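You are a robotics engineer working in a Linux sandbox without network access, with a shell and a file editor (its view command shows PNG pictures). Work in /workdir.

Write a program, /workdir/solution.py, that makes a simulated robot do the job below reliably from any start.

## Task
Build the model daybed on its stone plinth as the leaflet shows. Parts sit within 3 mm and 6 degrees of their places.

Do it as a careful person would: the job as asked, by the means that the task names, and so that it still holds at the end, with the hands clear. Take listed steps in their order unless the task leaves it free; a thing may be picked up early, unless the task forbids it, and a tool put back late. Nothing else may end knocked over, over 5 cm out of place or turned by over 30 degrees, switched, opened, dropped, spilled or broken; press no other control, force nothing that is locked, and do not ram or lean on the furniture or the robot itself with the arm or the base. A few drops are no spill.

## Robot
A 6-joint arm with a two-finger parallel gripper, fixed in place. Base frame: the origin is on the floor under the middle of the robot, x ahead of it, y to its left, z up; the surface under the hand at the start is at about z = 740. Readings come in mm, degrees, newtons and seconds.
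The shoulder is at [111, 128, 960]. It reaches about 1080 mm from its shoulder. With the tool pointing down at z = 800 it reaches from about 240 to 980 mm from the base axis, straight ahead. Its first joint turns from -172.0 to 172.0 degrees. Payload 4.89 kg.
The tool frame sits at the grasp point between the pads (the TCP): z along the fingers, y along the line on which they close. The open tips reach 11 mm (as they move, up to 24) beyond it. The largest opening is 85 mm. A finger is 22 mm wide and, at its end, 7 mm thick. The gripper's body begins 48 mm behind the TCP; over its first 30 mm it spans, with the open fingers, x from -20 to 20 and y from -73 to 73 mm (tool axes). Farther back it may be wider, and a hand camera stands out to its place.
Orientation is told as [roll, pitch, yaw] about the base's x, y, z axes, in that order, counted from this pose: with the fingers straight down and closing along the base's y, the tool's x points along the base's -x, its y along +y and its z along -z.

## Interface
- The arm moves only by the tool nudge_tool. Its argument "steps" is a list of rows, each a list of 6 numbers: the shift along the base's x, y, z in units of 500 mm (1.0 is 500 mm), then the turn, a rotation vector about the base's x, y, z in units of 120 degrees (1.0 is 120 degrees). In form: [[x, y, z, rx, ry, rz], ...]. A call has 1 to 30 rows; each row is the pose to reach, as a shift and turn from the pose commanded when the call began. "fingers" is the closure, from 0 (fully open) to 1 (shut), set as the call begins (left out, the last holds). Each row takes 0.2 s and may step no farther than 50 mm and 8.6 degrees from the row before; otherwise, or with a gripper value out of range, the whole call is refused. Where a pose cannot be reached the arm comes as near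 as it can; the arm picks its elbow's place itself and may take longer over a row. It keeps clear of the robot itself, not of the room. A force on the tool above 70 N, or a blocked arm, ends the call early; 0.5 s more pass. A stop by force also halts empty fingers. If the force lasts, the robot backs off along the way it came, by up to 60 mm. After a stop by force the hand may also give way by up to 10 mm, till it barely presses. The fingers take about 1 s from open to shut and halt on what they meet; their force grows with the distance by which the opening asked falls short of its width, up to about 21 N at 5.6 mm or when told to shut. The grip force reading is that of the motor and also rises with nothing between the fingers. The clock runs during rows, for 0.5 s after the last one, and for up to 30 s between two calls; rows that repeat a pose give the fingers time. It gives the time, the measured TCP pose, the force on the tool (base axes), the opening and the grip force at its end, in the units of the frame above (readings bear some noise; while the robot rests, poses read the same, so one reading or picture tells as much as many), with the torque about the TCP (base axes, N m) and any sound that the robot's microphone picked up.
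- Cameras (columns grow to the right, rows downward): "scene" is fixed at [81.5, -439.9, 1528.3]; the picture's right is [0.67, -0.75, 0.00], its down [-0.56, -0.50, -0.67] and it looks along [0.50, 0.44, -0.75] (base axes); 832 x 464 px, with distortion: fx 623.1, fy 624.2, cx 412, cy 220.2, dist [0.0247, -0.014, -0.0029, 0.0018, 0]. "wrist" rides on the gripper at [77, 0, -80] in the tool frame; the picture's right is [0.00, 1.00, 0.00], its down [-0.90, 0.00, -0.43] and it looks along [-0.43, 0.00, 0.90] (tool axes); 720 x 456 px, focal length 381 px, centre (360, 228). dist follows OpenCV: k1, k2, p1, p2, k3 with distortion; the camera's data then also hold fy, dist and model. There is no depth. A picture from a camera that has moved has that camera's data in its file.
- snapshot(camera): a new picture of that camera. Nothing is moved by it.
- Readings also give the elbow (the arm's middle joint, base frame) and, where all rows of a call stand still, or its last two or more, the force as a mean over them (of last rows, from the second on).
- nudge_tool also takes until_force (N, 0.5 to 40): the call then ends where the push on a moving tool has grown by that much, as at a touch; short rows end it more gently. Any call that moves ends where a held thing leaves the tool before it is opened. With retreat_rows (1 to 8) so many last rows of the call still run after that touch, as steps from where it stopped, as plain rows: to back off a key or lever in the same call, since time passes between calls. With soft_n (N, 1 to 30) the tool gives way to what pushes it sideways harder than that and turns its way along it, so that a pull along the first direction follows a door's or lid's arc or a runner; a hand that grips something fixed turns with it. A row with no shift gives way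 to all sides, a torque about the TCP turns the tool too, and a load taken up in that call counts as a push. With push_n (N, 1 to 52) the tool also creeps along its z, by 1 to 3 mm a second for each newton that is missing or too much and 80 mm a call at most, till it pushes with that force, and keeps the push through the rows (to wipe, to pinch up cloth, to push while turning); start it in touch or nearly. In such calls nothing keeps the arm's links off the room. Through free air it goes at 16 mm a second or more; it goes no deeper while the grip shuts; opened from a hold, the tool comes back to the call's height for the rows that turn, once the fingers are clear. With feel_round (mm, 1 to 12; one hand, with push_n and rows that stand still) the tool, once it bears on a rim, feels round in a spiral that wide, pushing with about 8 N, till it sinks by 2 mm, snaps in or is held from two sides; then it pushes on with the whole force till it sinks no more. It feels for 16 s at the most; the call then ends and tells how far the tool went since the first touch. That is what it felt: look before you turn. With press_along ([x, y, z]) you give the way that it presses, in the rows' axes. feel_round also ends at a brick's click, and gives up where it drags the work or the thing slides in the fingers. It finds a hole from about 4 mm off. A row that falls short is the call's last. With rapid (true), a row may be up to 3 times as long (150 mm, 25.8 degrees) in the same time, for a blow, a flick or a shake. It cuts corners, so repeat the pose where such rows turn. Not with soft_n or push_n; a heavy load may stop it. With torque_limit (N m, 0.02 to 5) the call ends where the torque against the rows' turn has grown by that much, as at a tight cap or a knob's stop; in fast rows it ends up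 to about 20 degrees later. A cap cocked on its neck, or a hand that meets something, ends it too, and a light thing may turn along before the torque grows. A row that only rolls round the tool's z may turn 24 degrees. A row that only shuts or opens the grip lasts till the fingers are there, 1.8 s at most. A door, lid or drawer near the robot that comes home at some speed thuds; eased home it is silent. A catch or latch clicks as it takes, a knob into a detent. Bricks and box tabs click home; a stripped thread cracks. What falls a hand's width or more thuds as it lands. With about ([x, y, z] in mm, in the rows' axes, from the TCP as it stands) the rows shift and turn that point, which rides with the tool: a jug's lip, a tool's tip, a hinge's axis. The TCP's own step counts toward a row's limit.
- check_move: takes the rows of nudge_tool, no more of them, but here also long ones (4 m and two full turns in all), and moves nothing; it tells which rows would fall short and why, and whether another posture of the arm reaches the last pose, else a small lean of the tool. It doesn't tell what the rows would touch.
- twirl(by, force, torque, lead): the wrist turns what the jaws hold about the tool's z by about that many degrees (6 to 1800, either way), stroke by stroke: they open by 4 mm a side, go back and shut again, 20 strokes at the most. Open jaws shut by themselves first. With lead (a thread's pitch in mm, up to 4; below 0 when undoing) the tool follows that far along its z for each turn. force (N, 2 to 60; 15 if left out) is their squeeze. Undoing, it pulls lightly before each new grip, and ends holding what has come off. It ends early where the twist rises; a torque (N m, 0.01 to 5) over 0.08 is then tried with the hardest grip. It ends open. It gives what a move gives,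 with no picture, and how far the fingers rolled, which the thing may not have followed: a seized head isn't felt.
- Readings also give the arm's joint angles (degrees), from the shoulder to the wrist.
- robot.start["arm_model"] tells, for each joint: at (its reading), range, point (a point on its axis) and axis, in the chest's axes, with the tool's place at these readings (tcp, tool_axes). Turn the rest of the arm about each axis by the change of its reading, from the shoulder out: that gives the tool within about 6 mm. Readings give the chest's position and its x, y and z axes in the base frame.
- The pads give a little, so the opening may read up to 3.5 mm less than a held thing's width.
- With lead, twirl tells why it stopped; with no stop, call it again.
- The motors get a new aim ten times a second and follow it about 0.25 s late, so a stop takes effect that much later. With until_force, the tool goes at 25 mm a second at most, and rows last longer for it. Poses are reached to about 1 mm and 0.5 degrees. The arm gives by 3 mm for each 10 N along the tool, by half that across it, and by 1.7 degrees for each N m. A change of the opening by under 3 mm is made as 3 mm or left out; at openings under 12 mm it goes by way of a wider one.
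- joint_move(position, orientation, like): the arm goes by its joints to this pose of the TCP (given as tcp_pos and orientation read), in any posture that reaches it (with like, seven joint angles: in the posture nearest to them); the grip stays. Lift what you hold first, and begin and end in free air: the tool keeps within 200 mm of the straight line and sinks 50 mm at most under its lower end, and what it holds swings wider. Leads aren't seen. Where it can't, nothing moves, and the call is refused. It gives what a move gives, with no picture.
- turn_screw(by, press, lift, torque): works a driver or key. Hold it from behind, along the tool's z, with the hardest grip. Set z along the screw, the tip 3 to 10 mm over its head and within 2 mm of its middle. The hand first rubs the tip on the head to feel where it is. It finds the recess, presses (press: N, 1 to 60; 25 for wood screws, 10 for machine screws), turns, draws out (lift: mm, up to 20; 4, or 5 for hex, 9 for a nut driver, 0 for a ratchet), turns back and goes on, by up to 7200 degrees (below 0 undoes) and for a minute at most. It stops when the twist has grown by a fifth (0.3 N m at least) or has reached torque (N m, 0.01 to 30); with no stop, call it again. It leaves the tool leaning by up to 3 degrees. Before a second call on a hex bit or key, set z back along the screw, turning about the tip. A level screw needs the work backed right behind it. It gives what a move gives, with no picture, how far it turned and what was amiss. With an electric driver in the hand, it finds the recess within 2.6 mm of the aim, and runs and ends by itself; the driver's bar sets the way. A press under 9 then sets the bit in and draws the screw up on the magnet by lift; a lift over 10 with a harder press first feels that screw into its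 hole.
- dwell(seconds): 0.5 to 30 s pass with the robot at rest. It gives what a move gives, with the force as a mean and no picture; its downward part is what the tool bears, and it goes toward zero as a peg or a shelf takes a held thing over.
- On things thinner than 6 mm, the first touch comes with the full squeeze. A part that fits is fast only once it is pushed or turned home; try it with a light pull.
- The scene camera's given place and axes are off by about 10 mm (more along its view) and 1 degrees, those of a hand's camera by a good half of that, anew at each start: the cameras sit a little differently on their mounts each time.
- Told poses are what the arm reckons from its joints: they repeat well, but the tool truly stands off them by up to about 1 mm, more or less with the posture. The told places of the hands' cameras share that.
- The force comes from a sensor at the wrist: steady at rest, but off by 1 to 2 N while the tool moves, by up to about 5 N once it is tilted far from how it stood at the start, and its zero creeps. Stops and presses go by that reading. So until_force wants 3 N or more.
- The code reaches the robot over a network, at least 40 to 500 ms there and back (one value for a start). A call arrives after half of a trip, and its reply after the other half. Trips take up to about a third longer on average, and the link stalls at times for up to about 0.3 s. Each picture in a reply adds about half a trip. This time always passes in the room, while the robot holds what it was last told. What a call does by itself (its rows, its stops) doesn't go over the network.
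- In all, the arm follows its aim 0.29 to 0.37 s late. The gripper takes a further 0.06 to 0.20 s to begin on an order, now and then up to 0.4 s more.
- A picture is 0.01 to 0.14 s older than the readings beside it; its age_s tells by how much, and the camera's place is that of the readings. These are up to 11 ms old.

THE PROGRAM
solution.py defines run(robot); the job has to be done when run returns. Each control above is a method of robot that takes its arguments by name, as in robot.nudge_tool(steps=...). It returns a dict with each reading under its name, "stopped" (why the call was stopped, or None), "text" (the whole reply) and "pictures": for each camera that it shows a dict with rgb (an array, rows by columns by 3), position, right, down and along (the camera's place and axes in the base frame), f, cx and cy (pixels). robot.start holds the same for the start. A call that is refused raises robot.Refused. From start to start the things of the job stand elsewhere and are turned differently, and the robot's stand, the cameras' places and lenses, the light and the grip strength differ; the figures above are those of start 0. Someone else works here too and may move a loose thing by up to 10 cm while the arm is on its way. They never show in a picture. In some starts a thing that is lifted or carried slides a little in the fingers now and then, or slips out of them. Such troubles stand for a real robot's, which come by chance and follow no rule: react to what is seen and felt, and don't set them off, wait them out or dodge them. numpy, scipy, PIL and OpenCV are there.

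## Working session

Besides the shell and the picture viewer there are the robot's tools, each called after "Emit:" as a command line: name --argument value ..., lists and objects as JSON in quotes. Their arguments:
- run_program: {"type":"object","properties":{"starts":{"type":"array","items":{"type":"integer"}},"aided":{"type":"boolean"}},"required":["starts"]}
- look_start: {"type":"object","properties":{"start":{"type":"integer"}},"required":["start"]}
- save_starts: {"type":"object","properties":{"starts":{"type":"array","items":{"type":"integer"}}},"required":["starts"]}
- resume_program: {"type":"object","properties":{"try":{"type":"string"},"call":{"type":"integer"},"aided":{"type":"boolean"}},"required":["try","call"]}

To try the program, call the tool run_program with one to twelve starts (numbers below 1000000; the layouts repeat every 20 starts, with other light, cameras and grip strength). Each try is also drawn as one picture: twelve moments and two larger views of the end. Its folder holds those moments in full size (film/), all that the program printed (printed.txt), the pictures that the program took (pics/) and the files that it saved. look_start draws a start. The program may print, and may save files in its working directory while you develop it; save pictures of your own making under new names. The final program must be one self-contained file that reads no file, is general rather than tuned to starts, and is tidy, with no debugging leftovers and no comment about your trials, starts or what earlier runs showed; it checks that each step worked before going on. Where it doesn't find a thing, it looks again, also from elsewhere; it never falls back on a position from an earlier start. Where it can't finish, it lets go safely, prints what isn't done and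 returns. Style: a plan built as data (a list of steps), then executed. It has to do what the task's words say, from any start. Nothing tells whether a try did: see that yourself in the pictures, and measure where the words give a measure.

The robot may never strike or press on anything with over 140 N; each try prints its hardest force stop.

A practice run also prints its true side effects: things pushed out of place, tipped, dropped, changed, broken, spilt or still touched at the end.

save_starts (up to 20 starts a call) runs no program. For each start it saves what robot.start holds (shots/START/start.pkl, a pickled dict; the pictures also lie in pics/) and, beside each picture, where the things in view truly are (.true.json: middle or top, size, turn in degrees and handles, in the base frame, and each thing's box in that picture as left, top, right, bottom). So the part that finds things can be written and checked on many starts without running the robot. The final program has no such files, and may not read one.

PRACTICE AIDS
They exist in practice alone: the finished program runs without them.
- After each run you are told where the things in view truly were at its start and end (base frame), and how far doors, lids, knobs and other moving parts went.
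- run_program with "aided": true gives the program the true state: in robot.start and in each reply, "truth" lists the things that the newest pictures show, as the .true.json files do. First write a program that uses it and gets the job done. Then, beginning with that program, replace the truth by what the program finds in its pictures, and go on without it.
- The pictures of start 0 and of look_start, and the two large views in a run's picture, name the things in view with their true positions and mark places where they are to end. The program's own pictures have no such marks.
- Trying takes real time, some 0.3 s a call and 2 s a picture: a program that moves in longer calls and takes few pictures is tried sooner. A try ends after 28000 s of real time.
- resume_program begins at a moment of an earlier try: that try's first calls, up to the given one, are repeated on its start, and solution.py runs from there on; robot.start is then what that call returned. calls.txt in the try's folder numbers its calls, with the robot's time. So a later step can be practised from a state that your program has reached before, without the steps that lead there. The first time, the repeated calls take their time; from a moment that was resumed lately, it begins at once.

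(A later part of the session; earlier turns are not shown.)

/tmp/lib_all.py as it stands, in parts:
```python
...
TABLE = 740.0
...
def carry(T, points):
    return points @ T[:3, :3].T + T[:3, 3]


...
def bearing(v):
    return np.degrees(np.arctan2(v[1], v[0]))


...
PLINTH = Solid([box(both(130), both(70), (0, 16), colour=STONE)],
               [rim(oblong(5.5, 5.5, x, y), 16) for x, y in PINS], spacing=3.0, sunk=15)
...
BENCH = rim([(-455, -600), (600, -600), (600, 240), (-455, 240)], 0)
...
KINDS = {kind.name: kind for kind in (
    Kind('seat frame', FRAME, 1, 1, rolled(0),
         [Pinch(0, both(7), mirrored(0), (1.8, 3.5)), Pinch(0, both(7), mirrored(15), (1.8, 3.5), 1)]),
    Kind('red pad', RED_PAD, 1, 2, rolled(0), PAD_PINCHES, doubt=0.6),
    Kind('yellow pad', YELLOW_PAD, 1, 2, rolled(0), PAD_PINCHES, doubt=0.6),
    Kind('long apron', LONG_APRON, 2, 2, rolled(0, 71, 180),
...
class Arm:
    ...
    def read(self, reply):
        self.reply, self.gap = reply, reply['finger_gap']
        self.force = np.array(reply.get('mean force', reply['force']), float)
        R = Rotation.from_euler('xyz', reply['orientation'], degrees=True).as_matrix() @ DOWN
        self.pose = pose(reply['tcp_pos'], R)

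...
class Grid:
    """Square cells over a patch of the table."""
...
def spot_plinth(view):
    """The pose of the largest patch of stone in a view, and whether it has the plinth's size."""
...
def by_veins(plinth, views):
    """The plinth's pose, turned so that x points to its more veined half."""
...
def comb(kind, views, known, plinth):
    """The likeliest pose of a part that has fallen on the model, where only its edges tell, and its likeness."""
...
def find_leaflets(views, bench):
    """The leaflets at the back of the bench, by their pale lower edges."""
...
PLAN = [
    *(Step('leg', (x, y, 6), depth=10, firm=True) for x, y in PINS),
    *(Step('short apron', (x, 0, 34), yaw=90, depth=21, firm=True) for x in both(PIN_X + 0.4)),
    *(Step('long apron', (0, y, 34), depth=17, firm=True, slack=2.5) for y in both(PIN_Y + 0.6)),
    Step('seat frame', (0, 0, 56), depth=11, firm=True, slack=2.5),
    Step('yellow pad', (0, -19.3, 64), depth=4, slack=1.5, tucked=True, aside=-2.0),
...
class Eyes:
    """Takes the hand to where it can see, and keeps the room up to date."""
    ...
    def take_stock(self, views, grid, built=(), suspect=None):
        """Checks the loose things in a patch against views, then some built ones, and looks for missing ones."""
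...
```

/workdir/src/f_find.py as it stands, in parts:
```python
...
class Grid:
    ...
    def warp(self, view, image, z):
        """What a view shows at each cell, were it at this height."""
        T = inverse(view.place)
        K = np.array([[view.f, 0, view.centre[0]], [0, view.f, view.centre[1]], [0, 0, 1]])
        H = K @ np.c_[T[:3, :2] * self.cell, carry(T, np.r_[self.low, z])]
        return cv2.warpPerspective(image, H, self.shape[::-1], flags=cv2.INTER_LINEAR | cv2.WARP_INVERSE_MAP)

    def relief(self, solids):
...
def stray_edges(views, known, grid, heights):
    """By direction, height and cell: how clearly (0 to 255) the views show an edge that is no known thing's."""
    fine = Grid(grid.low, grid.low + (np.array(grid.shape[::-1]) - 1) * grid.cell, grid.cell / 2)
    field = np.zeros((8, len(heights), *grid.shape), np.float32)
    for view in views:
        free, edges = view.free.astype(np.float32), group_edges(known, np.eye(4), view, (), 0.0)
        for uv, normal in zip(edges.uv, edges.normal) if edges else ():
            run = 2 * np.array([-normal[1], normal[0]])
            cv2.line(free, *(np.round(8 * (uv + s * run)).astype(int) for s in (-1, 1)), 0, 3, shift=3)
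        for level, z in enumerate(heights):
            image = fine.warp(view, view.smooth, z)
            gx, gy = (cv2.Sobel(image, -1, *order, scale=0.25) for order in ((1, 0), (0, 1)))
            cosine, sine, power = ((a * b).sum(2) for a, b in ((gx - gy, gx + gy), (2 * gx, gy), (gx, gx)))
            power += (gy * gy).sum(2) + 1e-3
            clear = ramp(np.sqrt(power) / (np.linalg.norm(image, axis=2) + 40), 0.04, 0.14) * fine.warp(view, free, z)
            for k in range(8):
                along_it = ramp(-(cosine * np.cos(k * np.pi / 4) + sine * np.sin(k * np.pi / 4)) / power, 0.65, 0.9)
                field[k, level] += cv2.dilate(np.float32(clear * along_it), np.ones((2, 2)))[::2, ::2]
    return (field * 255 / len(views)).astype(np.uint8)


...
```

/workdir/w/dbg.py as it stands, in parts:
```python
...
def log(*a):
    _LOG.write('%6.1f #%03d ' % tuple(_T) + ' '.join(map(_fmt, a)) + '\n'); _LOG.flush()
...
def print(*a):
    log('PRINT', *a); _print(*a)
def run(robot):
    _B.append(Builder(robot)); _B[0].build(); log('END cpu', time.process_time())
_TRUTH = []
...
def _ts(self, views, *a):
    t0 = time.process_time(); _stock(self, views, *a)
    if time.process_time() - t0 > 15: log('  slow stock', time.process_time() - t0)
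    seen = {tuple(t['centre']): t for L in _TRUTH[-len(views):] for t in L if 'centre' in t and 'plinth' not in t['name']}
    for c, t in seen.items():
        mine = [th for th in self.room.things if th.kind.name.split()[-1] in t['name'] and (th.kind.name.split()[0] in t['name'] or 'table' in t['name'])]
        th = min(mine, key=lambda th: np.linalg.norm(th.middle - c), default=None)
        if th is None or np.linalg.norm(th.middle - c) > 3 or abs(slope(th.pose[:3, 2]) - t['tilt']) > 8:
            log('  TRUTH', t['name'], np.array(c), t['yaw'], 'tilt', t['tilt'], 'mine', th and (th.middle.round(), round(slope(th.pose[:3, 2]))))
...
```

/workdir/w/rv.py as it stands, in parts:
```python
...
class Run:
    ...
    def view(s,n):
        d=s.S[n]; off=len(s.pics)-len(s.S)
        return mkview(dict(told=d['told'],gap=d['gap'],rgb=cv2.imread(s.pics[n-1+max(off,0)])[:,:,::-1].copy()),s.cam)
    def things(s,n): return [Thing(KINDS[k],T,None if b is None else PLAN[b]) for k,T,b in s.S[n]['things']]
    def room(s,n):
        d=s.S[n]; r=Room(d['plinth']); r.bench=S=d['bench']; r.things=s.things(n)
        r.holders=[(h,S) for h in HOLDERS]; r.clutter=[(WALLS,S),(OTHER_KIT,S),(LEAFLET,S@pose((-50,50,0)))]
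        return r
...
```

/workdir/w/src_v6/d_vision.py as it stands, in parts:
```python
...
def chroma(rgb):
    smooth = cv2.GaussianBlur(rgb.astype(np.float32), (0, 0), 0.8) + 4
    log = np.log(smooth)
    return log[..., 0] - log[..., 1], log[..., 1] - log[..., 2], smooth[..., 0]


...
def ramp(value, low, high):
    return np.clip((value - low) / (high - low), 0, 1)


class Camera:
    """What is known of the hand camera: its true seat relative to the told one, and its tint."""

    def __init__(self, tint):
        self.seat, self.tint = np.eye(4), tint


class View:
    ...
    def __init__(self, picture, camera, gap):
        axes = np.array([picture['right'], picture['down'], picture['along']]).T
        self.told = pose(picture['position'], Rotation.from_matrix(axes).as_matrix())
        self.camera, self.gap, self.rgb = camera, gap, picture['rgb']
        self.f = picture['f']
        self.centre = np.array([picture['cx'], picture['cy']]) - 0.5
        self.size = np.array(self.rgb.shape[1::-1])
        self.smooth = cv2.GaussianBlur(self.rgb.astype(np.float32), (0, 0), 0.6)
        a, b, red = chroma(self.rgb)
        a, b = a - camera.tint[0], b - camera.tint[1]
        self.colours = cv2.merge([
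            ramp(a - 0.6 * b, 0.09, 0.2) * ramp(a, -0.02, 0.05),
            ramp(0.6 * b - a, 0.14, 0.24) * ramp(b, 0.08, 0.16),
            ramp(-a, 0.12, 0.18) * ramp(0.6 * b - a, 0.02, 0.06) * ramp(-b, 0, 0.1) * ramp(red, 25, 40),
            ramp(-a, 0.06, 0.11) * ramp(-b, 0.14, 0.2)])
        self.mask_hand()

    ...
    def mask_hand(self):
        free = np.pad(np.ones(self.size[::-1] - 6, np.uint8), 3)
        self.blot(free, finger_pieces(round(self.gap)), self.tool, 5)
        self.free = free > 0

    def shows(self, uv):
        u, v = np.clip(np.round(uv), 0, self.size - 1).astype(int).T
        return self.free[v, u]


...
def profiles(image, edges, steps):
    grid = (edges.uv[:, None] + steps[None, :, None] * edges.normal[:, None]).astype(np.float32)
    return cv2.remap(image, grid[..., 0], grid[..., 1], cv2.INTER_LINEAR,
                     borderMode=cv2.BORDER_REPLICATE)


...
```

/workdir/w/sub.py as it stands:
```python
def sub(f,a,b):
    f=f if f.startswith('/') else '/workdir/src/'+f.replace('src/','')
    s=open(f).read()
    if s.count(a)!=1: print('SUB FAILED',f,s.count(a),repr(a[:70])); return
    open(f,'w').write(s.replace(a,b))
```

```bash
cd /workdir; cat src/k_hands.py; cat build.sh final.sh
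```

```text
# Offsets along and across a part by which the way into its seat is felt for, one go after another.
NUDGES = [(0, 0), (0, 0), (-2, 0), (2, 0), (0, -1.2), (0, 1.2)]


class Hands:
    """Takes things, puts them in and pushes them, checking each act."""

    def __init__(self, eyes):
        self.eyes, self.arm, self.room = eyes, eyes.arm, eyes.room
        self.move, self.source, self.clearness = None, None, 0.0
        self.hold, self.seen = None, None

    def rise(self, height, opening=None, way=Z):
        arm = self.arm
        start = shifted(arm.aim, min(height, 14) * way)
        return arm.follow(straight(arm.aim, start, 7) + straight(start, shifted(arm.aim, height * way), 30), opening)

    def trim(self, wanted):
        """Takes out what the joints' friction left of a move, arriving from above."""
        arm = self.arm
        aim = stepped(arm.aim, step_between(arm.pose, wanted))
        arm.follow(straight(arm.aim, shifted(aim, 3 * Z)) + [aim, aim])

    def lower(self, target, free, force=5.0):
        """Goes down to a pose, feeling its way for the last bit. Returns how far short it ends."""
        arm, way = self.arm, way_out(target)
        above = shifted(target, min(free, (arm.pose - target)[:3, 3] @ way) * way)
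        if apart(arm.pose, above)[0] > 1 and not arm.line(above, 25, rest=1):
            raise Moved('the hand was stopped on its way down', target[:3, 3])
        if np.linalg.norm(np.cross((above - arm.pose)[:3, 3], way)) > 0.9:
            self.trim(above)
        return self.press(target, force)

    def press(self, target, force):
        """Goes on down as far as a pose, or till it bears. Returns how far short that is, with the arm's give."""
        arm, way = self.arm, way_out(target)
        before = arm.force
        arm.line(shifted(arm.aim, (target - arm.pose)[:3, 3] @ way * way), 3.0, until_force=force)
        return (arm.pose - target)[:3, 3] @ way + GIVE * max((arm.force - before) @ way - 1.5, 0)

    def confirm(self, thing):
        """Checks from above that a thing is where it was believed to be, and refines its pose."""
        room, kind, views = self.room, thing.kind, [self.arm.look()]
        others = near_by(*thing.placed, room.solids(thing))
        starts = [thing.pose] if kind.rail else kind.flips(thing.pose)
        T, score = refit(alone(kind.solid), starts, views, SLIDING, others)
        distance, angle = apart(T, thing.pose)
        log('    confirm', step_between(thing.pose, T)[:3], angle, score)  #DBG
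        if score < room.least_likeness(thing):
            raise Moved(f'the {kind.name} is not where it was', thing.middle)
        thing.pose = T
        if distance > 3 or angle > 5:
            raise Trouble(f'the {kind.name} lies a little differently')

    def take(self, move):
        """Takes a thing. A grip that fails counts as a worse one from then on."""
        arm, thing, grip = self.arm, move.thing, move.grip
        way = way_out(thing.pose @ grip.tool)
        self.eyes.travel(shifted(thing.pose @ grip.tool, HOVER * way), move.take_gap)
        self.confirm(thing)
        grip.cost += 1
        target = thing.pose @ grip.tool
        tips = (carry(target, hand_skin(move.take_gap)) @ way).min()
        short = self.lower(target, (carry(thing.pose, thing.kind.solid.corners) @ way).max() - tips + 5)
        if short > 3:
            self.rise(HOVER, way=way)
            raise Moved(f'the fingers met something over the {thing.kind.name}', thing.middle)
        if arm.reply['stopped']:
            arm.line(shifted(arm.aim, 1.5 * way))
        arm.follow([arm.aim] * 2, 0)
        error = step_between(np.eye(4), inverse(arm.pose) @ target)
        log('    took', 'short', short, 'error', error[:3], 'gap', arm.gap, 'force', arm.force)  #DBG
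        self.move, self.source, thing.built = move, arm.pose, None
        self.hold = self.seen = stepped(np.eye(4), error * (1, 0, 1, 0, 1, 0)) @ inverse(grip.tool)
        self.check_hold()
        grip.cost -= 1
        self.rise(HOVER)
        self.check_hold()
        self.clearness = 0.6
        self.clearness = self.sight_held(arm.look(), 0.0)

    def check_hold(self):
        """What has turned in the fingers is laid down where it is, and like what has fallen it must be found anew."""
        arm, move = self.arm, self.move
        if not move.grip.holds(arm.gap):
            lifted, opening = apart(arm.pose, self.source)[0] > 5, max(move.take_gap, arm.gap + 6)
            if lifted and arm.gap > 4:
                self.sink()
            thing, self.move = move.thing, None
            thing.pose = arm.pose @ self.hold
            point = thing.middle
            log('  !lost', thing.kind.name, point, 'goal', move.goal[:3, 3], 'gap', arm.gap)  #DBG
            if np.linalg.norm((thing.pose - move.goal)[:2, 3]) < 15:
                thing.pose = move.goal
            else:
                self.room.things.remove(thing)
            if arm.gap > 4 or not lifted:
                arm.follow([arm.aim] * 2, opening)
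            self.rise(HOVER, opening, way_out(arm.pose))
            raise Moved(f'the {thing.kind.name} is not in the fingers', point)

    def sight_held(self, view, doubt=0.06):
        """Measures how the held thing sits between the pads.

        It may sink and tip there at any time. As the background can mislead, a change has to fit the
        better the greater it is, and any other shift is only believed if it fits better by the `doubt`.
        Of a rail held by its faces, the pose `seen` goes into the `hold` only as far as it is clearly tipped.
        """
        thing, grip, kind = self.move.thing, self.move.grip, self.move.thing.kind
        thing.pose = view.tool @ self.hold
        if kind.soft or grip.edgy:
            return 0.0
        view, closing, doubt = view.crowded(), view.tool[:3, 1], doubt + kind.doubt
        level = unit(np.cross(closing, -Z))
        tips = pose(carry(view.tool, tip_reach(grip.width) * Z), np.array([level, closing, np.cross(level, closing)]).T)
        group = [(kind.solid, inverse(tips) @ view.tool @ self.seen)]
        others = near_by(BODY, view.tool, self.room.solids(thing), 60)
        axes = np.kron(np.eye(2), tips[:3, :3])
        sinking, shifting = (axes @ stiffness(*spread) @ axes.T for spread in (
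            ((0.03, 0.03, 2), (0.02, 3, 0.02)), ((1.5, 0.5, 1.5), (0.4, 3, 0.4))))
        before = likeness(group, tips, [view], others)
        T, score = refit(group, [tips], [view], sinking, others)
        if score < self.clearness - 0.15:
            starts = [tips @ pose(sunk * Z, turn(Y, tipped)) for sunk in (0, 3, 7) for tipped in (0, -6, 6, -15, 15)]
            T, score = refit(group, starts, [view], sinking, others)
        starts = [T @ pose(by * X) for by in ((0, -4, 4, -8, 8) if kind.solid.radius > 50 else (0,))]
        other, other_score = refit(group, starts, [view], shifting, others)
        if other_score > score + doubt:
            T, score = other, other_score
        log('    held', step_between(np.eye(4), inverse(tips) @ T) * (1, 1, 1, 57, 57, 57), before, score, other_score)  #DBG
        if score > max(before + doubt / 4 + 0.015 * max(sum(apart(tips, T)) - 2, 0), LIKELY):
            self.seen = inverse(view.tool) @ T @ group[0][1]
        if not kind.rail or grip.width > 10:
            self.hold = self.seen
        elif apart(self.hold, self.seen)[1] > 3:
            pivot = pose(tip_reach(grip.width) * Z)
            self.hold = pivot @ pose(R=(self.seen @ inverse(self.hold))[:3, :3]) @ inverse(pivot) @ self.hold
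        thing.pose = view.tool @ self.hold
        return max(score, before)

    def carry_to(self, goal):
        """Brings the held thing to a pose."""
        try:
            self.eyes.travel(goal @ inverse(self.hold), load=(self.move.thing, self.hold))
        finally:
            self.check_hold()

    def let_go(self, opening, height=HOVER):
        arm, thing = self.arm, self.move.thing
        thing.pose, self.move = arm.pose @ self.hold, None
        arm.follow([arm.aim] * 2, opening)
        self.rise(height, way=way_out(arm.pose))

    def set_down(self, goal, opening):
        """Stands the held thing on what is under this pose."""
        way = way_out(goal @ inverse(self.hold))
        self.carry_to(shifted(goal, HOVER * way))
        self.sight_held(self.arm.look())
        self.lower(shifted(goal @ inverse(self.hold), -2 * way), 20, force=4.0)
        log('    set down', (self.arm.pose @ self.hold - goal)[:3, 3], self.arm.force)  #DBG
        self.let_go(opening)

    def sink(self):
        """Lowers the held thing on to whatever is under it, as far as the hand has room."""
        arm = self.arm
        hand = np.vstack([hand_skin(round(gap), 6.0) for gap in (arm.gap, self.move.take_gap)])
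        free = self.room.chart(self.move.thing).headroom([arm.pose], hand, 6)[0]
        self.press(shifted(arm.pose, -max(free - 3, 0) * way_out(arm.pose)), 4.0)

    def line_up(self, seat, height, tolerance):
        """Brings the held thing to a height over its seat, by what the camera shows of both."""
        arm, thing = self.arm, self.move.thing
        corners = thing.kind.solid.corners
        for _ in range(4):
            view = arm.look()
            thing.pose = view.tool @ self.hold
            if not thing.kind.rail:
                self.sight_held(view)
            if not self.eyes.sight_model([view], thing):
                raise Moved('the plinth is not where it was', None)
            wanted = shifted(self.room.plinth @ seat, height * Z)
            miss = (carry(wanted, corners) - carry(arm.pose @ self.hold, corners))[corners[:, 2] < 18]
            log('    miss', np.abs(miss).max(0))  #DBG
            if np.linalg.norm(miss[:, :2], axis=1).max() < tolerance:
                break
            if apart(wanted @ inverse(self.hold), self.move.goal @ self.move.grip.tool)[1] > 20:
                raise Trouble(f'the {thing.kind.name} has turned too far in the fingers')
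            self.trim(wanted @ inverse(self.hold))
            self.check_hold()

    def approach(self, step, seat):
        """Brings the held thing over its seat. A rail is first looked at beside the model, against the table."""
        room, thing, seat = self.room, self.move.thing, shifted(seat, step.detour * Y)
        goal = room.plinth @ seat
        clear = -room.close_up(goal[:3, 3], thing).headroom([goal], thing.kind.solid.skin(3.0), 6)[0]
        high = max(clear + 14, step.depth + 14, 24)
        if thing.kind.rail:
            self.carry_to(shifted(goal, high * Z + 35 * np.sign(seat[:3, 3] @ seat[:3, 1]) * goal[:3, 1]))
            self.sight_held(self.arm.look())
        self.carry_to(shifted(goal, high * Z))
        self.line_up(seat, high, 2.0)

    def try_seat(self, step, seat, beyond, nudge):
        """One go at lowering the held thing to a pose, or a little beyond it. Returns how far short it ends."""
        arm, room = self.arm, self.room
        low = max(step.depth + 4 + 3 * step.kind.rail - (seat[2, 3] - step.place[2]), 4)
        above = room.plinth @ shifted(seat, (0, step.detour, low)) @ inverse(self.hold)
        arm.line(above, 4.0, rest=1, until_force=6)
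        self.check_hold()
        if arm.pose[2, 3] > above[2, 3] + 2:
            log('    in: blocked', arm.pose[2, 3] - above[2, 3])  #DBG
            return low + arm.pose[2, 3] - above[2, 3]
        self.line_up(seat, low, 0.6)
        if any(nudge):
            arm.line(shifted(arm.aim, (room.plinth @ seat)[:3, :2] @ nudge), until_force=4)
        target = shifted(room.plinth @ seat @ inverse(self.hold), -beyond * Z)
        short = self.press(target, 9.0 if step.firm else 4.0) - beyond
        log('    in', 'short', short, 'force', arm.force, 'at', step_between(room.plinth @ seat, arm.pose @ self.hold) * (1, 1, 1, 57, 57, 57))  #DBG
        self.check_hold()
        return short

    def binds(self, step, short):
        """Is a held apron well down on both its pins? Lifted off again, it would take the legs with it."""
        before = self.hold
        if not step.firm or step.depth < 15 or short > step.depth - 6:
            return False
        self.sight_held(self.arm.look())
        return max(apart(before, self.hold)) < 1.5

    def enter(self, step, seat, beyond):
        """Lowers the held thing to a pose in the plinth's frame, feeling for the way in if it must."""
        for attempt, nudge in enumerate(NUDGES if step.depth else NUDGES[:2]):
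            short = self.try_seat(step, seat, beyond, nudge)
            if short < step.slack or self.binds(step, short):
                return short
            self.rise(max(step.depth + 8 - self.move.drop - short, 8))
            if not step.kind.rail:
                self.sight_held(self.arm.look())
            elif attempt % 2:
                self.approach(step, shifted(seat, -self.move.drop * Z))
        raise Moved(f'the {step.name} does not go in', self.move.goal[:3, 3])

    def slide(self, way):
        """Moves the held thing along till it meets something."""
        self.arm.line(shifted(self.arm.aim, way), 0.8, until_force=3.5)
        log('    slid', (inverse(self.room.plinth) @ self.arm.pose @ self.hold)[:3, 3], self.arm.force, bool(self.arm.reply['stopped']))  #DBG
        self.check_hold()

    def tuck_in(self, step, seat):
        """Dips the held pad's far end into the frame and up against it, so that the other end clears the rim."""
        arm, half = self.arm, step.kind.solid.high[0]
        held_at = inverse(self.hold)[0, 3]
        lead = -np.copysign(1, held_at)
        end = pose(lead * half * X)
        tipped = end @ pose(R=turn(Y, lead * np.degrees(4.8 / (half + abs(held_at))))) @ inverse(end)
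        self.enter(step, shifted(seat @ pose((-2.5 * lead, 0, 1)) @ tipped, -step.aside * Y), 0.0)
        self.slide(4.5 * lead * (self.room.plinth @ seat)[:3, 0])
        if step.aside:
            arm.line(arm.aim @ self.hold @ inverse(tipped) @ inverse(self.hold), 2.0, rest=1, until_force=5)
            self.slide(1.6 * step.aside * self.room.plinth[:3, 1])

    def put_in(self, step):
        """Lowers the held thing into its seat and lets go."""
        room, move = self.room, self.move
        thing, seat = move.thing, inverse(room.plinth) @ move.goal
        self.approach(step, seat)
        spot = np.zeros(3) if step.kind.rail else carry(inverse(self.hold), tip_reach(12) * Z)
        if step.tucked:
            self.tuck_in(step, seat)
            unsure = False
        else:
            short = self.enter(step, shifted(seat, move.drop * Z), 0.0 if move.drop else 3.0)
            unsure = step.depth and (short > 1.5 or step.kind.rail)
        self.let_go(move.leave_gap, 25 if unsure else HOVER)
        thing.pose, thing.built = room.plinth @ seat, step
        if unsure:
            self.press_home(thing, carry(thing.pose, spot))
        if step.tucked:
            self.bed_down(thing)

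    def feel(self, thing, spot):
        """Presses on a part with the shut finger tips, and stays. Returns how much too high it stands there."""
        tool = shifted(self.arm.aim, spot - carry(self.arm.aim, tip_reach(12) * Z))
        top = around(spot, 6, 1.0).relief([thing.placed]).max()
        tool = shifted(tool, (top - carry(tool, hand_skin(0))[:, 2].min()) * Z)
        self.arm.line(shifted(tool, 20 * Z), rest=5, opening=0)
        short = self.lower(shifted(tool, -3 * Z), 12, force=7.0) - 3
        log('    pressed', short, self.arm.force)  #DBG
        return short

    def press_home(self, thing, spot):
        high = self.feel(thing, spot)
        self.rise(HOVER)
        if high > 3:
            raise Moved(f'the {thing.kind.name} stands proud', thing.middle, thing)

    def bed_down(self, thing):
        """Feels a pad over both outer crossbars; pressed farther out, it would tip up.

        One that rides on a rim is rubbed inward and to both sides, till it drops in.
        """
        arm, (lengthwise, across) = self.arm, thing.pose[:3, :2].T
        for outward in (-lengthwise, lengthwise):
            spot = thing.middle + BAR_X * outward
            tools = np.array([upright(spot + HOVER * Z, bearing(outward) + turned) for turned in (0, 90, -90)])
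            self.eyes.travel(tools[arm.kin.reaches(tools, self.room.chart()).argmax()], 0)
            for size in (3, 4, 5):
                if self.feel(thing, spot) < 1.9:
                    self.rise(HOVER)
                    break
                pressed = shifted(arm.aim, -2 * Z)
                for inward, aside in ((0, 0), (1, 0), (1, -1), (1, 1)):
                    arm.line(shifted(pressed, size * (aside * across - inward * outward)), 1.0, rest=1)
                    log('    rub', (arm.pose - pressed)[:3, 3], arm.force)  #DBG
                self.rise(20)
            else:
                self.press_home(thing, spot)

    def shove(self, thing, start, way, opening, drags):
        arm = self.arm
        self.eyes.travel(shifted(start, HOVER * Z), opening)
        if self.lower(shifted(start, -2 * drags * Z), 22, force=4.0) < 2.5 + 2 * drags:
            if drags:
                arm.line(shifted(arm.aim, -2 * Z))
            log('    shoving', (arm.pose - start)[:3, 3], arm.force)  #DBG
            arm.line(shifted(arm.aim, way + 3 * (not drags) * unit(way)), 5.0, until_force=10)
            log('    shoved', (arm.pose - start)[:3, 3], arm.force)  #DBG
            arm.line(shifted(arm.aim, 4 * (Z if drags else -unit(way))))
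            thing.pose = shifted(thing.pose, way)
        self.rise(HOVER)
        self.eyes.look_again(thing.middle)


#!/bin/sh
# build.sh [extra files appended]
cd /workdir; cat src/*.py "$@" > solution.py; python3 -c "import ast;ast.parse(open('solution.py').read())"
#!/bin/sh
cd /workdir; cat src/*.py | grep -v '#DBG' > solution.py
python3 - <<'P'
import re,ast
s=open('/workdir/solution.py').read()
s=re.sub(r'\n{4,}','\n\n\n',s).rstrip()+'\n'
ast.parse(s); open('/workdir/solution.py','w').write(s)
P
```

```bash
cd /workdir; python3 - <<'P'
s=open('w/dbg.py').read()
s=s.replace("log('END cpu', time.process_time())","log('END cpu', time.process_time(), 'rss', __import__('resource').getrusage(0).ru_maxrss // 1024)")
s=s.replace("    if time.process_time() - t0 > 15:","    if len(views) > 10: log('  rss', __import__('resource').getrusage(0).ru_maxrss // 1024)\n    if time.process_time() - t0 > 15:")
open('w/dbg.py','w').write(s)
P
./build.sh w/dbg.py; grep -n "\.smooth\|\.colours\[\.\.\.\|view\.colours\|v\.colours\|\.rgb" src/*.py w/dev.py w/rv.py w/res.py; cat w/res.py | head -60
```

```text
src/d_vision.py:79:        self.camera, self.gap, self.rgb = camera, gap, picture['rgb']
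src/d_vision.py:82:        self.size = np.array(self.rgb.shape[1::-1])
src/d_vision.py:83:        self.smooth = cv2.GaussianBlur(self.rgb.astype(np.float32), (0, 0), 0.6)
src/d_vision.py:84:        a, b, red = chroma(self.rgb)
src/d_vision.py:195:    shade = profiles(view.smooth, edges, steps)
src/d_vision.py:203:    own = profiles(view.colours, edges, steps)[rows, :, np.maximum(edges.channel, 0)]
src/f_find.py:89:    stone = grid.warp(view, view.colours[..., 2] * view.free, TABLE + 14) > 0.5
src/f_find.py:109:        shade = np.log(ndimage.map_coordinates(view.smooth[..., 0], uv.T[::-1], order=1) + 5).reshape(grid.shape)
src/f_find.py:122:        self.images = [np.dstack([v.colours[..., :2], v.free]) * v.free[..., None] for v in views]
src/f_find.py:323:            image = fine.warp(view, view.smooth, z)
src/f_find.py:397:    seen = sum(grid.warp(v, np.dstack([v.colours[..., 3] * v.free, v.free]), TABLE + 2) for v in views)
w/dev.py:21:    im=cv2.warpAffine(gam(view.rgb[:,:,::-1]),M,tuple(int(v) for v in (hi-lo)*k),flags=cv2.INTER_CUBIC)
w/dev.py:33:    im=gam(cv2.remap(np.ascontiguousarray(view.rgb[:,:,::-1]),uv[...,0],uv[...,1],cv2.INTER_CUBIC),0.55)
w/dev.py:75:        out[m]=cv2.remap(np.ascontiguousarray(v.rgb[:,:,::-1]),u[...,0],u[...,1],cv2.INTER_CUBIC).reshape(-1,3)[m]
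w/rv.py:20:        v=s.view(n); d=s.S[n]; im=cv2.resize(gam(v.rgb[:,:,::-1]),None,fx=k,fy=k,interpolation=cv2.INTER_CUBIC)
# res.py RUN n [python lines]: builds solution.py that resumes after look n
exec(open('/workdir/w/rv.py').read().split("if __name__")[0])
import base64,subprocess
R=Run(sys.argv[1]); n=int(sys.argv[2]); d=dict(R.S[n+1]); d['told']=None
calls=[l.split() for l in open(R.dir+'/calls.txt')]
call=[int(c[0]) for c in calls if c[-1]=='snapshot'][n-1]
src='\n'.join(sys.argv[3:])+'\n'+open('/workdir/w/chaos.py').read()+f'''
import base64
def run(robot):
    d=pickle.loads(base64.b64decode({base64.b64encode(pickle.dumps(d))!r}))
    b=Builder(robot); _B.append(b); room=b.room; b.arm.camera.seat=d['seat']; b.arm.camera.tint=d['tint']; b.eyes.surveys=1
    room.plinth,room.bench=d['plinth'],d['bench']; S=room.bench
    room.things=[Thing(KINDS[k],T,None if i is None else PLAN[i]) for k,T,i in d['things']]
    room.holders=[(h,S) for h in HOLDERS]; room.clutter=[(WALLS,S),(OTHER_KIT,S),(LEAFLET,S@pose((0,40,0)))]
    b.eyes.find_plinth=b.eyes.find_bench=lambda: None
    survey=b.eyes.survey
    def once(): b.eyes.survey=survey
    b.eyes.survey=once
    if 'STOP' in globals(): del PLAN[STOP:]
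    b.build(); log('END')
'''
open('/tmp/res_extra.py','w').write(src)
subprocess.run(['/workdir/build.sh','w/dbg.py','/tmp/res_extra.py']); print(os.path.basename(R.dir),'call',call,'t',R.S[n]['t'])
```

Emit:
run_program --starts '[196]'

```text
start 196: the program ran to its end; ended at 1017 s after 506 calls; force stops 0; side effects: none; picture: runs/056_start196/film.png
truly, at the start (base frame, mm): stone plinth middle [572.0, 163.0, 748.0], turned -92.0 degrees; model leg middle [412.0, -49.0, 770.0], turned 130.0 degrees; model leg middle [419.0, -181.0, 770.0], turned 111.0 degrees; model leg middle [721.0, -65.0, 770.0], turned -44.0 degrees; model leg middle [441.0, 220.0, 770.0], turned 39.0 degrees; short apron middle [939.0, -98.0, 751.0], turned 3.0 degrees; long apron middle [700.0, 183.0, 756.0], turned -90.0 degrees; short apron middle [814.0, -183.0, 751.0], turned 18.0 degrees; long apron middle [750.0, 183.0, 756.0], turned -90.0 degrees; seat frame middle [509.0, 454.0, 746.0], turned 170.0 degrees; yellow model pad middle [796.0, 492.0, 746.0], turned 177.0 degrees; red model pad middle [631.0, 583.0, 746.0], turned -1.0 degrees; model backrest middle [805.0, 183.0, 764.0], turned -90.0 degrees; model armrest middle [555.0, -66.0, 760.0], turned 0.0 degrees; model armrest middle [555.0, -112.0, 760.0], turned 0.0 degrees; model bolster middle [664.0, -115.0, 747.0], turned 85.0 degrees
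truly, at the end (base frame, mm): stone plinth middle [572.0, 163.0, 748.0], turned -92.0 degrees; model leg middle [532.0, 269.0, 776.0], turned -93.0 degrees; model leg middle [613.0, 58.0, 776.0], turned 177.0 degrees; model leg middle [523.0, 61.0, 776.0], turned 87.0 degrees; short apron middle [568.0, 59.0, 785.0], turned 177.0 degrees; seat frame middle [573.0, 163.0, 802.0], turned -92.0 degrees; yellow model pad middle [553.0, 165.0, 810.0], turned -92.0 degrees; red model pad middle [592.0, 162.0, 810.0], turned -92.0 degrees; model backrest middle [620.0, 162.0, 820.0], turned -93.0 degrees; model armrest middle [572.0, 269.0, 816.0], turned -2.0 degrees; model armrest middle [564.0, 58.0, 816.0], turned -2.0 degrees; model bolster middle [576.0, 249.0, 823.0], turned 87.0 degrees; model cushion middle [571.0, 113.0, 823.0], turned 178.0 degrees; model bolster middle [569.0, 78.0, 823.0], turned -92.0 degrees; model cushion middle [575.0, 213.0, 823.0], turned 177.0 degrees; model table middle [572.0, 163.0, 828.0], turned -92.0 degrees
```

```bash
cd /workdir; grep -n "rss" runs/056_start196/log.txt; grep -c . runs/056_start196/log.txt; grep "PRINT\|!" runs/056_start196/log.txt; sed -n 1,30p w/rv.py
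```

```text
23:  95.4 #028   rss 431
381:1017.2 #167 END cpu 138.23 rss 431
381
 154.0 #032   !stopped stopped in row 6: the force on the tool changed by as much as was asked; the commanded pose now lies on the row's line, as far along as the tool got
 220.5 #043   !stopped stopped in row 6: the force on the tool changed by as much as was asked; the commanded pose now lies on the row's line, as far along as the tool got
 251.8 #048   !stopped stopped in row 6: the force on the tool changed by as much as was asked; the commanded pose now lies on the row's line, as far along as the tool got
 329.9 #060   !stopped stopped in row 7: the force on the tool changed by as much as was asked; the commanded pose now lies on the row's line, as far along as the tool got
 390.1 #070   !stopped stopped in row 5: the force on the tool changed by as much as was asked; the commanded pose now lies on the row's line, as far along as the tool got
 431.2 #078   !stopped stopped in row 8: the force on the tool changed by as much as was asked; the commanded pose now lies on the row's line, as far along as the tool got
 516.0 #090   !stopped stopped in row 4: the force on the tool changed by as much as was asked; the commanded pose now lies on the row's line, as far along as the tool got
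 579.8 #097   !stopped stopped in row 5: the force on the tool changed by as much as was asked; the commanded pose now lies on the row's line, as far along as the tool got
 683.4 #109   !stopped stopped in row 5: the force on the tool changed by as much as was asked; the commanded pose now lies on the row's line, as far along as the tool got
 709.5 #114   !stopped stopped in row 3: the force on the tool changed by as much as was asked; the commanded pose now lies on the row's line, as far along as the tool got
 770.5 #123   !stopped stopped in row 3: the force on the tool changed by as much as was asked; the commanded pose now lies on the row's line, as far along as the tool got
 798.2 #128   !stopped stopped in row 3: the force on the tool changed by as much as was asked; the commanded pose now lies on the row's line, as far along as the tool got
 828.4 #133   !stopped stopped in row 3: the force on the tool changed by as much as was asked; the commanded pose now lies on the row's line, as far along as the tool got
 856.8 #138   !stopped stopped in row 3: the force on the tool changed by as much as was asked; the commanded pose now lies on the row's line, as far along as the tool got
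 990.8 #162   !stopped stopped in row 5: the force on the tool changed by as much as was asked; the commanded pose now lies on the row's line, as far along as the tool got
exec(open('/workdir/w/dev.py').read())
class Run:
    def __init__(s,name):
        s.dir='/workdir/runs/'+name; s.S={}
        f=open(s.dir+'/state.pkl','rb')
        while True:
            try: d=pickle.load(f); s.S[d['n']]=d
            except Exception: break
        s.pics=sorted(glob.glob(s.dir+'/pics/*_wrist.png'),key=lambda p:int(os.path.basename(p).split('_')[0]))
        s.cam=Camera(s.S[1]['tint']); s.cam.seat=s.S[max(s.S)]['seat']
    def view(s,n):
        d=s.S[n]; off=len(s.pics)-len(s.S)
        return mkview(dict(told=d['told'],gap=d['gap'],rgb=cv2.imread(s.pics[n-1+max(off,0)])[:,:,::-1].copy()),s.cam)
    def things(s,n): return [Thing(KINDS[k],T,None if b is None else PLAN[b]) for k,T,b in s.S[n]['things']]
    def room(s,n):
        d=s.S[n]; r=Room(d['plinth']); r.bench=S=d['bench']; r.things=s.things(n)
        r.holders=[(h,S) for h in HOLDERS]; r.clutter=[(WALLS,S),(OTHER_KIT,S),(LEAFLET,S@pose((-50,50,0)))]
        return r
    def img(s,n,draw=True,crop=None,k=1):
        v=s.view(n); d=s.S[n]; im=cv2.resize(gam(v.rgb[:,:,::-1]),None,fx=k,fy=k,interpolation=cv2.INTER_CUBIC)
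        items=[t.placed for t in s.things(n)]+([(PLINTH,d['plinth'])] if d['plinth'] is not None else [])
        if d['held']:
            nm,H=d['held'][:2]; T=v.tool@H
            c=[i for i,t in enumerate(s.things(n)) if t.kind.name==nm and not t.built]
            items=[(KINDS[nm].solid,T)]+[it for i,it in enumerate(items) if not(i in c and np.linalg.norm(it[1][:3,3]-T[:3,3])<30)]
        for i,it in enumerate(items if draw else []):
            e=seen_edges(*it,v,[o for o in items if o is not it],4/k)
            if e is not None:
                for p in e.uv: cv2.circle(im,tuple(int(round(((a+.5)*k-.5)*16)) for a in p),12,(255,255,0) if d['held'] and i==0 else (0,255,0),-1,cv2.LINE_AA,4)
        if crop: im=im[crop[1]*k:crop[3]*k,crop[0]*k:crop[2]*k].copy()
```

```bash
cd /workdir; rm -rf w/src_v7; cp -r src w/src_v7; cat w/sub.py; cat w/dev.py | head -20; python3 - <<'P'
exec(open('w/sub.py').read())
sub('d_vision.py','''class Camera:
''','''def packed(image, dtype):
    """An image of shares from 0 to 1 as whole numbers, which take less memory."""
    return np.round(image * np.iinfo(dtype).max).astype(dtype)


def unpacked(image):
    return image / np.float32(np.iinfo(image.dtype).max)


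class Camera:
''')
sub('d_vision.py','''        self.camera, self.gap, self.rgb = camera, gap, picture['rgb']
        self.f = picture['f']
''','''        self.camera, self.gap, self.f, rgb = camera, gap, picture['f'], picture['rgb']
        self.rgb = rgb  #DBG
''')
sub('d_vision.py','''        self.size = np.array(self.rgb.shape[1::-1])
        self.smooth = cv2.GaussianBlur(self.rgb.astype(np.float32), (0, 0), 0.6)
        a, b, red = chroma(self.rgb)
''','''        self.size = np.array(rgb.shape[1::-1])
        self.smooth = packed(cv2.GaussianBlur(rgb / np.float32(255), (0, 0), 0.6), np.uint16)
        a, b, red = chroma(rgb)
''')
sub('d_vision.py','''        self.colours = cv2.merge([
''','''        self.colours = packed(cv2.merge([
''')
sub('d_vision.py','''ramp(-b, 0.14, 0.2)])
''','''ramp(-b, 0.14, 0.2)]), np.uint8)
''')
sub('d_vision.py','''        self.free = free > 0
''','''        self.free = 255 * free
''')
sub('d_vision.py','''        return self.free[v, u]
''','''        return self.free[v, u] > 0

    def unmasked(self, *channels):
        """Some of the colours, and last the mask, where the hand doesn't hide them."""
        return np.dstack([self.colours[..., channels], self.free]) & self.free[..., None]
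''')
sub('d_vision.py','''    return cv2.remap(image, grid[..., 0], grid[..., 1], cv2.INTER_LINEAR,
                     borderMode=cv2.BORDER_REPLICATE)
''','''    return unpacked(cv2.remap(image, grid[..., 0], grid[..., 1], cv2.INTER_LINEAR, borderMode=cv2.BORDER_REPLICATE))
''')
sub('d_vision.py','''    shade = profiles(view.smooth, edges, steps)
''','''    shade = 255 * profiles(view.smooth, edges, steps)
''')
sub('f_find.py','''        return cv2.warpPerspective(image, H, self.shape[::-1], flags=cv2.INTER_LINEAR | cv2.WARP_INVERSE_MAP)
''','''        return unpacked(cv2.warpPerspective(image, H, self.shape[::-1], flags=cv2.INTER_LINEAR | cv2.WARP_INVERSE_MAP))
''')
sub('f_find.py','''grid.warp(view, view.colours[..., 2] * view.free, TABLE + 14) > 0.5''','''grid.warp(view, view.unmasked(2), TABLE + 14)[..., 0] > 0.5''')
sub('f_find.py','''        shade = np.log(ndimage.map_coordinates(view.smooth[..., 0], uv.T[::-1], order=1) + 5).reshape(grid.shape)
''','''        red = 255 * unpacked(view.smooth[..., 0])
        shade = np.log(ndimage.map_coordinates(red, uv.T[::-1], order=1) + 5).reshape(grid.shape)
''')
sub('f_find.py','''[np.dstack([v.colours[..., :2], v.free]) * v.free[..., None] for v in views]''','''[view.unmasked(0, 1) for view in views]''')
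sub('f_find.py','''view.free.astype(np.float32), group_edges''','''view.free.copy(), group_edges''')
sub('f_find.py','''image = fine.warp(view, view.smooth, z)''','''image = 255 * fine.warp(view, view.smooth, z)''')
sub('f_find.py','''sum(grid.warp(v, np.dstack([v.colours[..., 3] * v.free, v.free]), TABLE + 2) for v in views)''','''sum(grid.warp(view, view.unmasked(3), TABLE + 2) for view in views)''')
P
grep -n "\.free\|\.warp(" src/*.py; python3 -c "import numpy,cv2;print(numpy.__version__,cv2.__version__)"
```

```text
def sub(f,a,b):
    f=f if f.startswith('/') else '/workdir/src/'+f.replace('src/','')
    s=open(f).read()
    if s.count(a)!=1: print('SUB FAILED',f,s.count(a),repr(a[:70])); return
    open(f,'w').write(s.replace(a,b))
import glob,os,pickle,sys,json,time
_here=os.path.dirname(os.path.abspath(__file__)) if '__file__' in globals() else '/workdir/w'
_src=''.join(open(f).read() for f in sorted(glob.glob('/workdir/src/*.py')))
open('/tmp/lib_all.py','w').write(_src)
exec(compile(_src,'/tmp/lib_all.py','exec'),globals())
np.set_printoptions(precision=2,suppress=True,linewidth=160)
def gam(im,g=0.7): return (255*(np.clip(im,0,255)/255.)**g).astype(np.uint8)
def montage(ims,cols,path='/workdir/w/a.png'):
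    h=max(i.shape[0] for i in ims); w=max(i.shape[1] for i in ims)
    ims=[cv2.copyMakeBorder(i,0,h-i.shape[0],0,w-i.shape[1],0) for i in ims]
    while len(ims)%cols: ims.append(ims[0]*0)
    cv2.imwrite(path,np.vstack([np.hstack(ims[i:i+cols]) for i in range(0,len(ims),cols)]))
def overlay(view,items,size=480,pad=12,draw=True):
    """items: list of (solid,T); crop round the first"""
    s,T=items[0]
    uv,_=view.project(carry(T,s.corners)); lo=uv.min(0)-pad; hi=uv.max(0)+pad
    lo=np.maximum(lo,0); hi=np.minimum(hi,view.size)
    if (hi<=lo+4).any(): return np.zeros((size,size,3),np.uint8)
    k=size/max(hi-lo)
    M=np.array([[k,0,-lo[0]*k],[0,k,-lo[1]*k]])
src/d_vision.py:134:        self.free = 255 * free
src/d_vision.py:138:        return self.free[v, u] > 0
src/d_vision.py:142:        return np.dstack([self.colours[..., channels], self.free]) & self.free[..., None]
src/f_find.py:89:    stone = grid.warp(view, view.unmasked(2), TABLE + 14)[..., 0] > 0.5
src/f_find.py:133:        total = sum(grid.warp(view, image, z) for view, image in zip(self.views, self.images))
src/f_find.py:319:        free, edges = view.free.copy(), group_edges(known, np.eye(4), view, (), 0.0)
src/f_find.py:324:            image = 255 * fine.warp(view, view.smooth, z)
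src/f_find.py:328:            clear = ramp(np.sqrt(power) / (np.linalg.norm(image, axis=2) + 40), 0.04, 0.14) * fine.warp(view, free, z)
src/f_find.py:398:    seen = sum(grid.warp(view, view.unmasked(3), TABLE + 2) for view in views)
src/h_grip.py:183:        stage = goals = room.free_places(thing, R)
src/h_grip.py:207:        goals = room.free_places(thing, R @ turn(axis, angle), 3)
src/l_job.py:128:        ideal = [Thing(step.kind, T) for T in room.free_places(things[0], np.eye(3), 2)[::5]]
2.3.5 4.12.0
```

```bash
cd /workdir; sed -n 40,70p w/dev.py | grep -n "def mkview" -A8; cat > w/t60.py <<'P'
import sys,resource
SRC=sys.argv[1]
exec(open('/workdir/w/rv.py').read().split("if __name__")[0].replace("exec(open('/workdir/w/dev.py').read())","exec(open('/workdir/w/dev.py').read().replace('/workdir/src',SRC))"))
def log(*a): print(*[np.round(x,2) if isinstance(x,float) else x for x in a])
R=Run(sys.argv[2]); t0=time.process_time()
views=[R.view(n) for n in range(11,29)]
if hasattr(views[0],'unmasked'): print(views[0].unmasked(0,1).flags['C_CONTIGUOUS'],views[0].unmasked(3).flags['C_CONTIGUOUS'], views[0].smooth.dtype)
e=Eyes.__new__(Eyes); room=e.room=R.room(29); room.things=[]; e.hunches=[]; e.doubted=[]
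print(spot_plinth(R.view(2))); print(bearing(by_veins(room.plinth,[R.view(n) for n in range(2,9)])[:3,0]))
print([T[:3,3] for _,T in find_leaflets(views,room.bench)])
c=carry(room.bench,BENCH); e.take_stock(views,Grid(c.min(0),c.max(0),3.0))
print(comb(KINDS['cushion'],[R.view(n) for n in range(max(R.S)-3,max(R.S)+1)],[(PLINTH,room.plinth)]+[t.placed for t in R.things(max(R.S)) if t.built is not PLAN[14]],room.plinth))
print(time.process_time()-t0,resource.getrusage(0).ru_maxrss//1024)
P
python3 w/t60.py /workdir/w/src_v7 056_start196 > /tmp/a.txt 2>&1; python3 w/t60.py /workdir/src 056_start196 > /tmp/b.txt 2>&1; diff -y -W 170 /tmp/a.txt /tmp/b.txt
```

```text
2:def mkview(d,cam):
3-    T=d['told']; v=View(dict(rgb=d['rgb'],position=T[:3,3],right=T[:3,0],down=T[:3,1],along=T[:3,2],f=380.8,cx=360.,cy=228.),cam,d['gap']); return v
4-def loadrun(name,P):
5-    L=pickle.load(open(glob.glob(f'/workdir/runs/{name}*/log.pkl')[0],'rb'))
6-    cam=Camera(table_chroma(L[0][1]['rgb'])); D={}
7-    for t,d in L: D.setdefault(t,[]).append(mkview(d,cam) if 'told' in d else d)
8-    P,r=calibrate(cam,D['cal'],P,(14,10,8,4,3,2,2))
9-    print('cal',P[:3,3],cam.seat[:3,3],np.degrees(rotation_vector(cam.seat[:3,:3])),r)
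10-    for k in D:
										    >	False True uint16
(array([[  0.04,  -1.  ,   0.  , 572.81],						(array([[  0.04,  -1.  ,   0.  , 572.81],
       [  1.  ,   0.04,   0.  , 163.46],						       [  1.  ,   0.04,   0.  , 163.46],
       [  0.  ,   0.  ,   1.  , 740.  ],						       [  0.  ,   0.  ,   1.  , 740.  ],
       [  0.  ,   0.  ,   0.  ,   1.  ]]), True)					       [  0.  ,   0.  ,   0.  ,   1.  ]]), True)
-92.32052285294705									-92.32052285294705
[array([857.2 , 163.24, 739.74]), array([ 841.34, -548.76,  739.73])]			[array([857.2 , 163.24, 739.74]), array([ 841.34, -548.76,  739.73])]
  found seat frame [509.01 454.02 746.  ] 170 tilt 0 1.02			    |	Traceback (most recent call last):
  found red pad [631.18 583.44 746.  ] -1 tilt 0 0.79				    |	  File "/workdir/w/t60.py", line 11, in <module>
  found yellow pad [796.32 492.06 746.  ] 177 tilt 0 0.86			    |	    c=carry(room.bench,BENCH); e.take_stock(views,Grid(c.min(0),c.max(0),3.0))
  found long apron [750.19 183.33 756.  ] 90 tilt 0 0.92			    |	                               ~~~~~~~~~~~~^^^^^^^^^^^^^^^^^^^^^^^^^^^^^^^^^^^
  found long apron [700.19 183.33 756.  ] 90 tilt 0 0.85			    |	  File "/tmp/lib_all.py", line 2004, in take_stock
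  found backrest [805.45 182.86 764.5 ] 90 tilt 0 0.79				    |	    self.find_missing(views, grid)
  found low table [ 554.   -190.22  752.  ] 10 tilt 0 0.88			    |	    ~~~~~~~~~~~~~~~~~^^^^^^^^^^^^^
  found short apron [ 814.66 -182.85  751.  ] 18 tilt 0 0.99			    |	  File "/tmp/lib_all.py", line 2010, in find_missing
  found short apron [939.47 -97.53 751.  ] 3 tilt 0 0.83			    |	    hull = Hull(views, [thing.placed for thing in room.things] + [(OTHER_KIT, room
  found armrest [555.07 -65.84 760.  ] 0 tilt 1 0.81				    |	  File "/tmp/lib_all.py", line 1054, in __init__
  found armrest [ 555.01 -111.68  760.  ] 0 tilt 0 0.8				    |	    self.explain(solid, T)
  found bolster [ 664.17 -114.84  747.25] 175 tilt 0 0.85			    |	    ~~~~~~~~~~~~^^^^^^^^^^
  found bolster [328.46 142.83 747.25] 101 tilt 0 0.73				    |	  File "/tmp/lib_all.py", line 1058, in explain
  found cushion [718.47  13.15 745.6 ] 10 tilt 0 0.86				    |	    view.blot(image, solid.pieces, T, 2)
  found cushion [ 685.  -163.1  745.6] 75 tilt 0 0.8				    |	    ~~~~~~~~~^^^^^^^^^^^^^^^^^^^^^^^^^^^
  found leg [441.05 220.8  770.5 ] 39 tilt 0 0.93				    |	  File "/tmp/lib_all.py", line 572, in blot
  found leg [ 418.66 -180.86  770.5 ] 20 tilt 0 0.92				    |	    cv2.fillConvexPoly(image, outline, 0, shift=3)
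  found leg [411.86 -49.17 770.5 ] 41 tilt 0 0.91				    |	    ~~~~~~~~~~~~~~~~~~^^^^^^^^^^^^^^^^^^^^^^^^^^^^
  found leg [720.96 -64.72 770.5 ] 46 tilt 0 0.9				    |	cv2.error: OpenCV(4.12.0) :-1: error: (-5:Bad argument) in function 'fillConvexPol
  missing []									    |	> Overload resolution failed:
(array([[  1.  ,   0.05,  -0.01, 575.44],					    |	>  - Layout of the output array img is incompatible with cv::Mat
       [ -0.05,   1.  ,   0.01, 213.39],					    |	>  - Expected Ptr<cv::UMat> for argument 'img'
       [  0.01,  -0.01,   1.  , 816.74],					    |
       [  0.  ,   0.  ,   0.  ,   1.  ]]), np.float64(0.8343621298784938))	    <
31.969016328 403								    <
```

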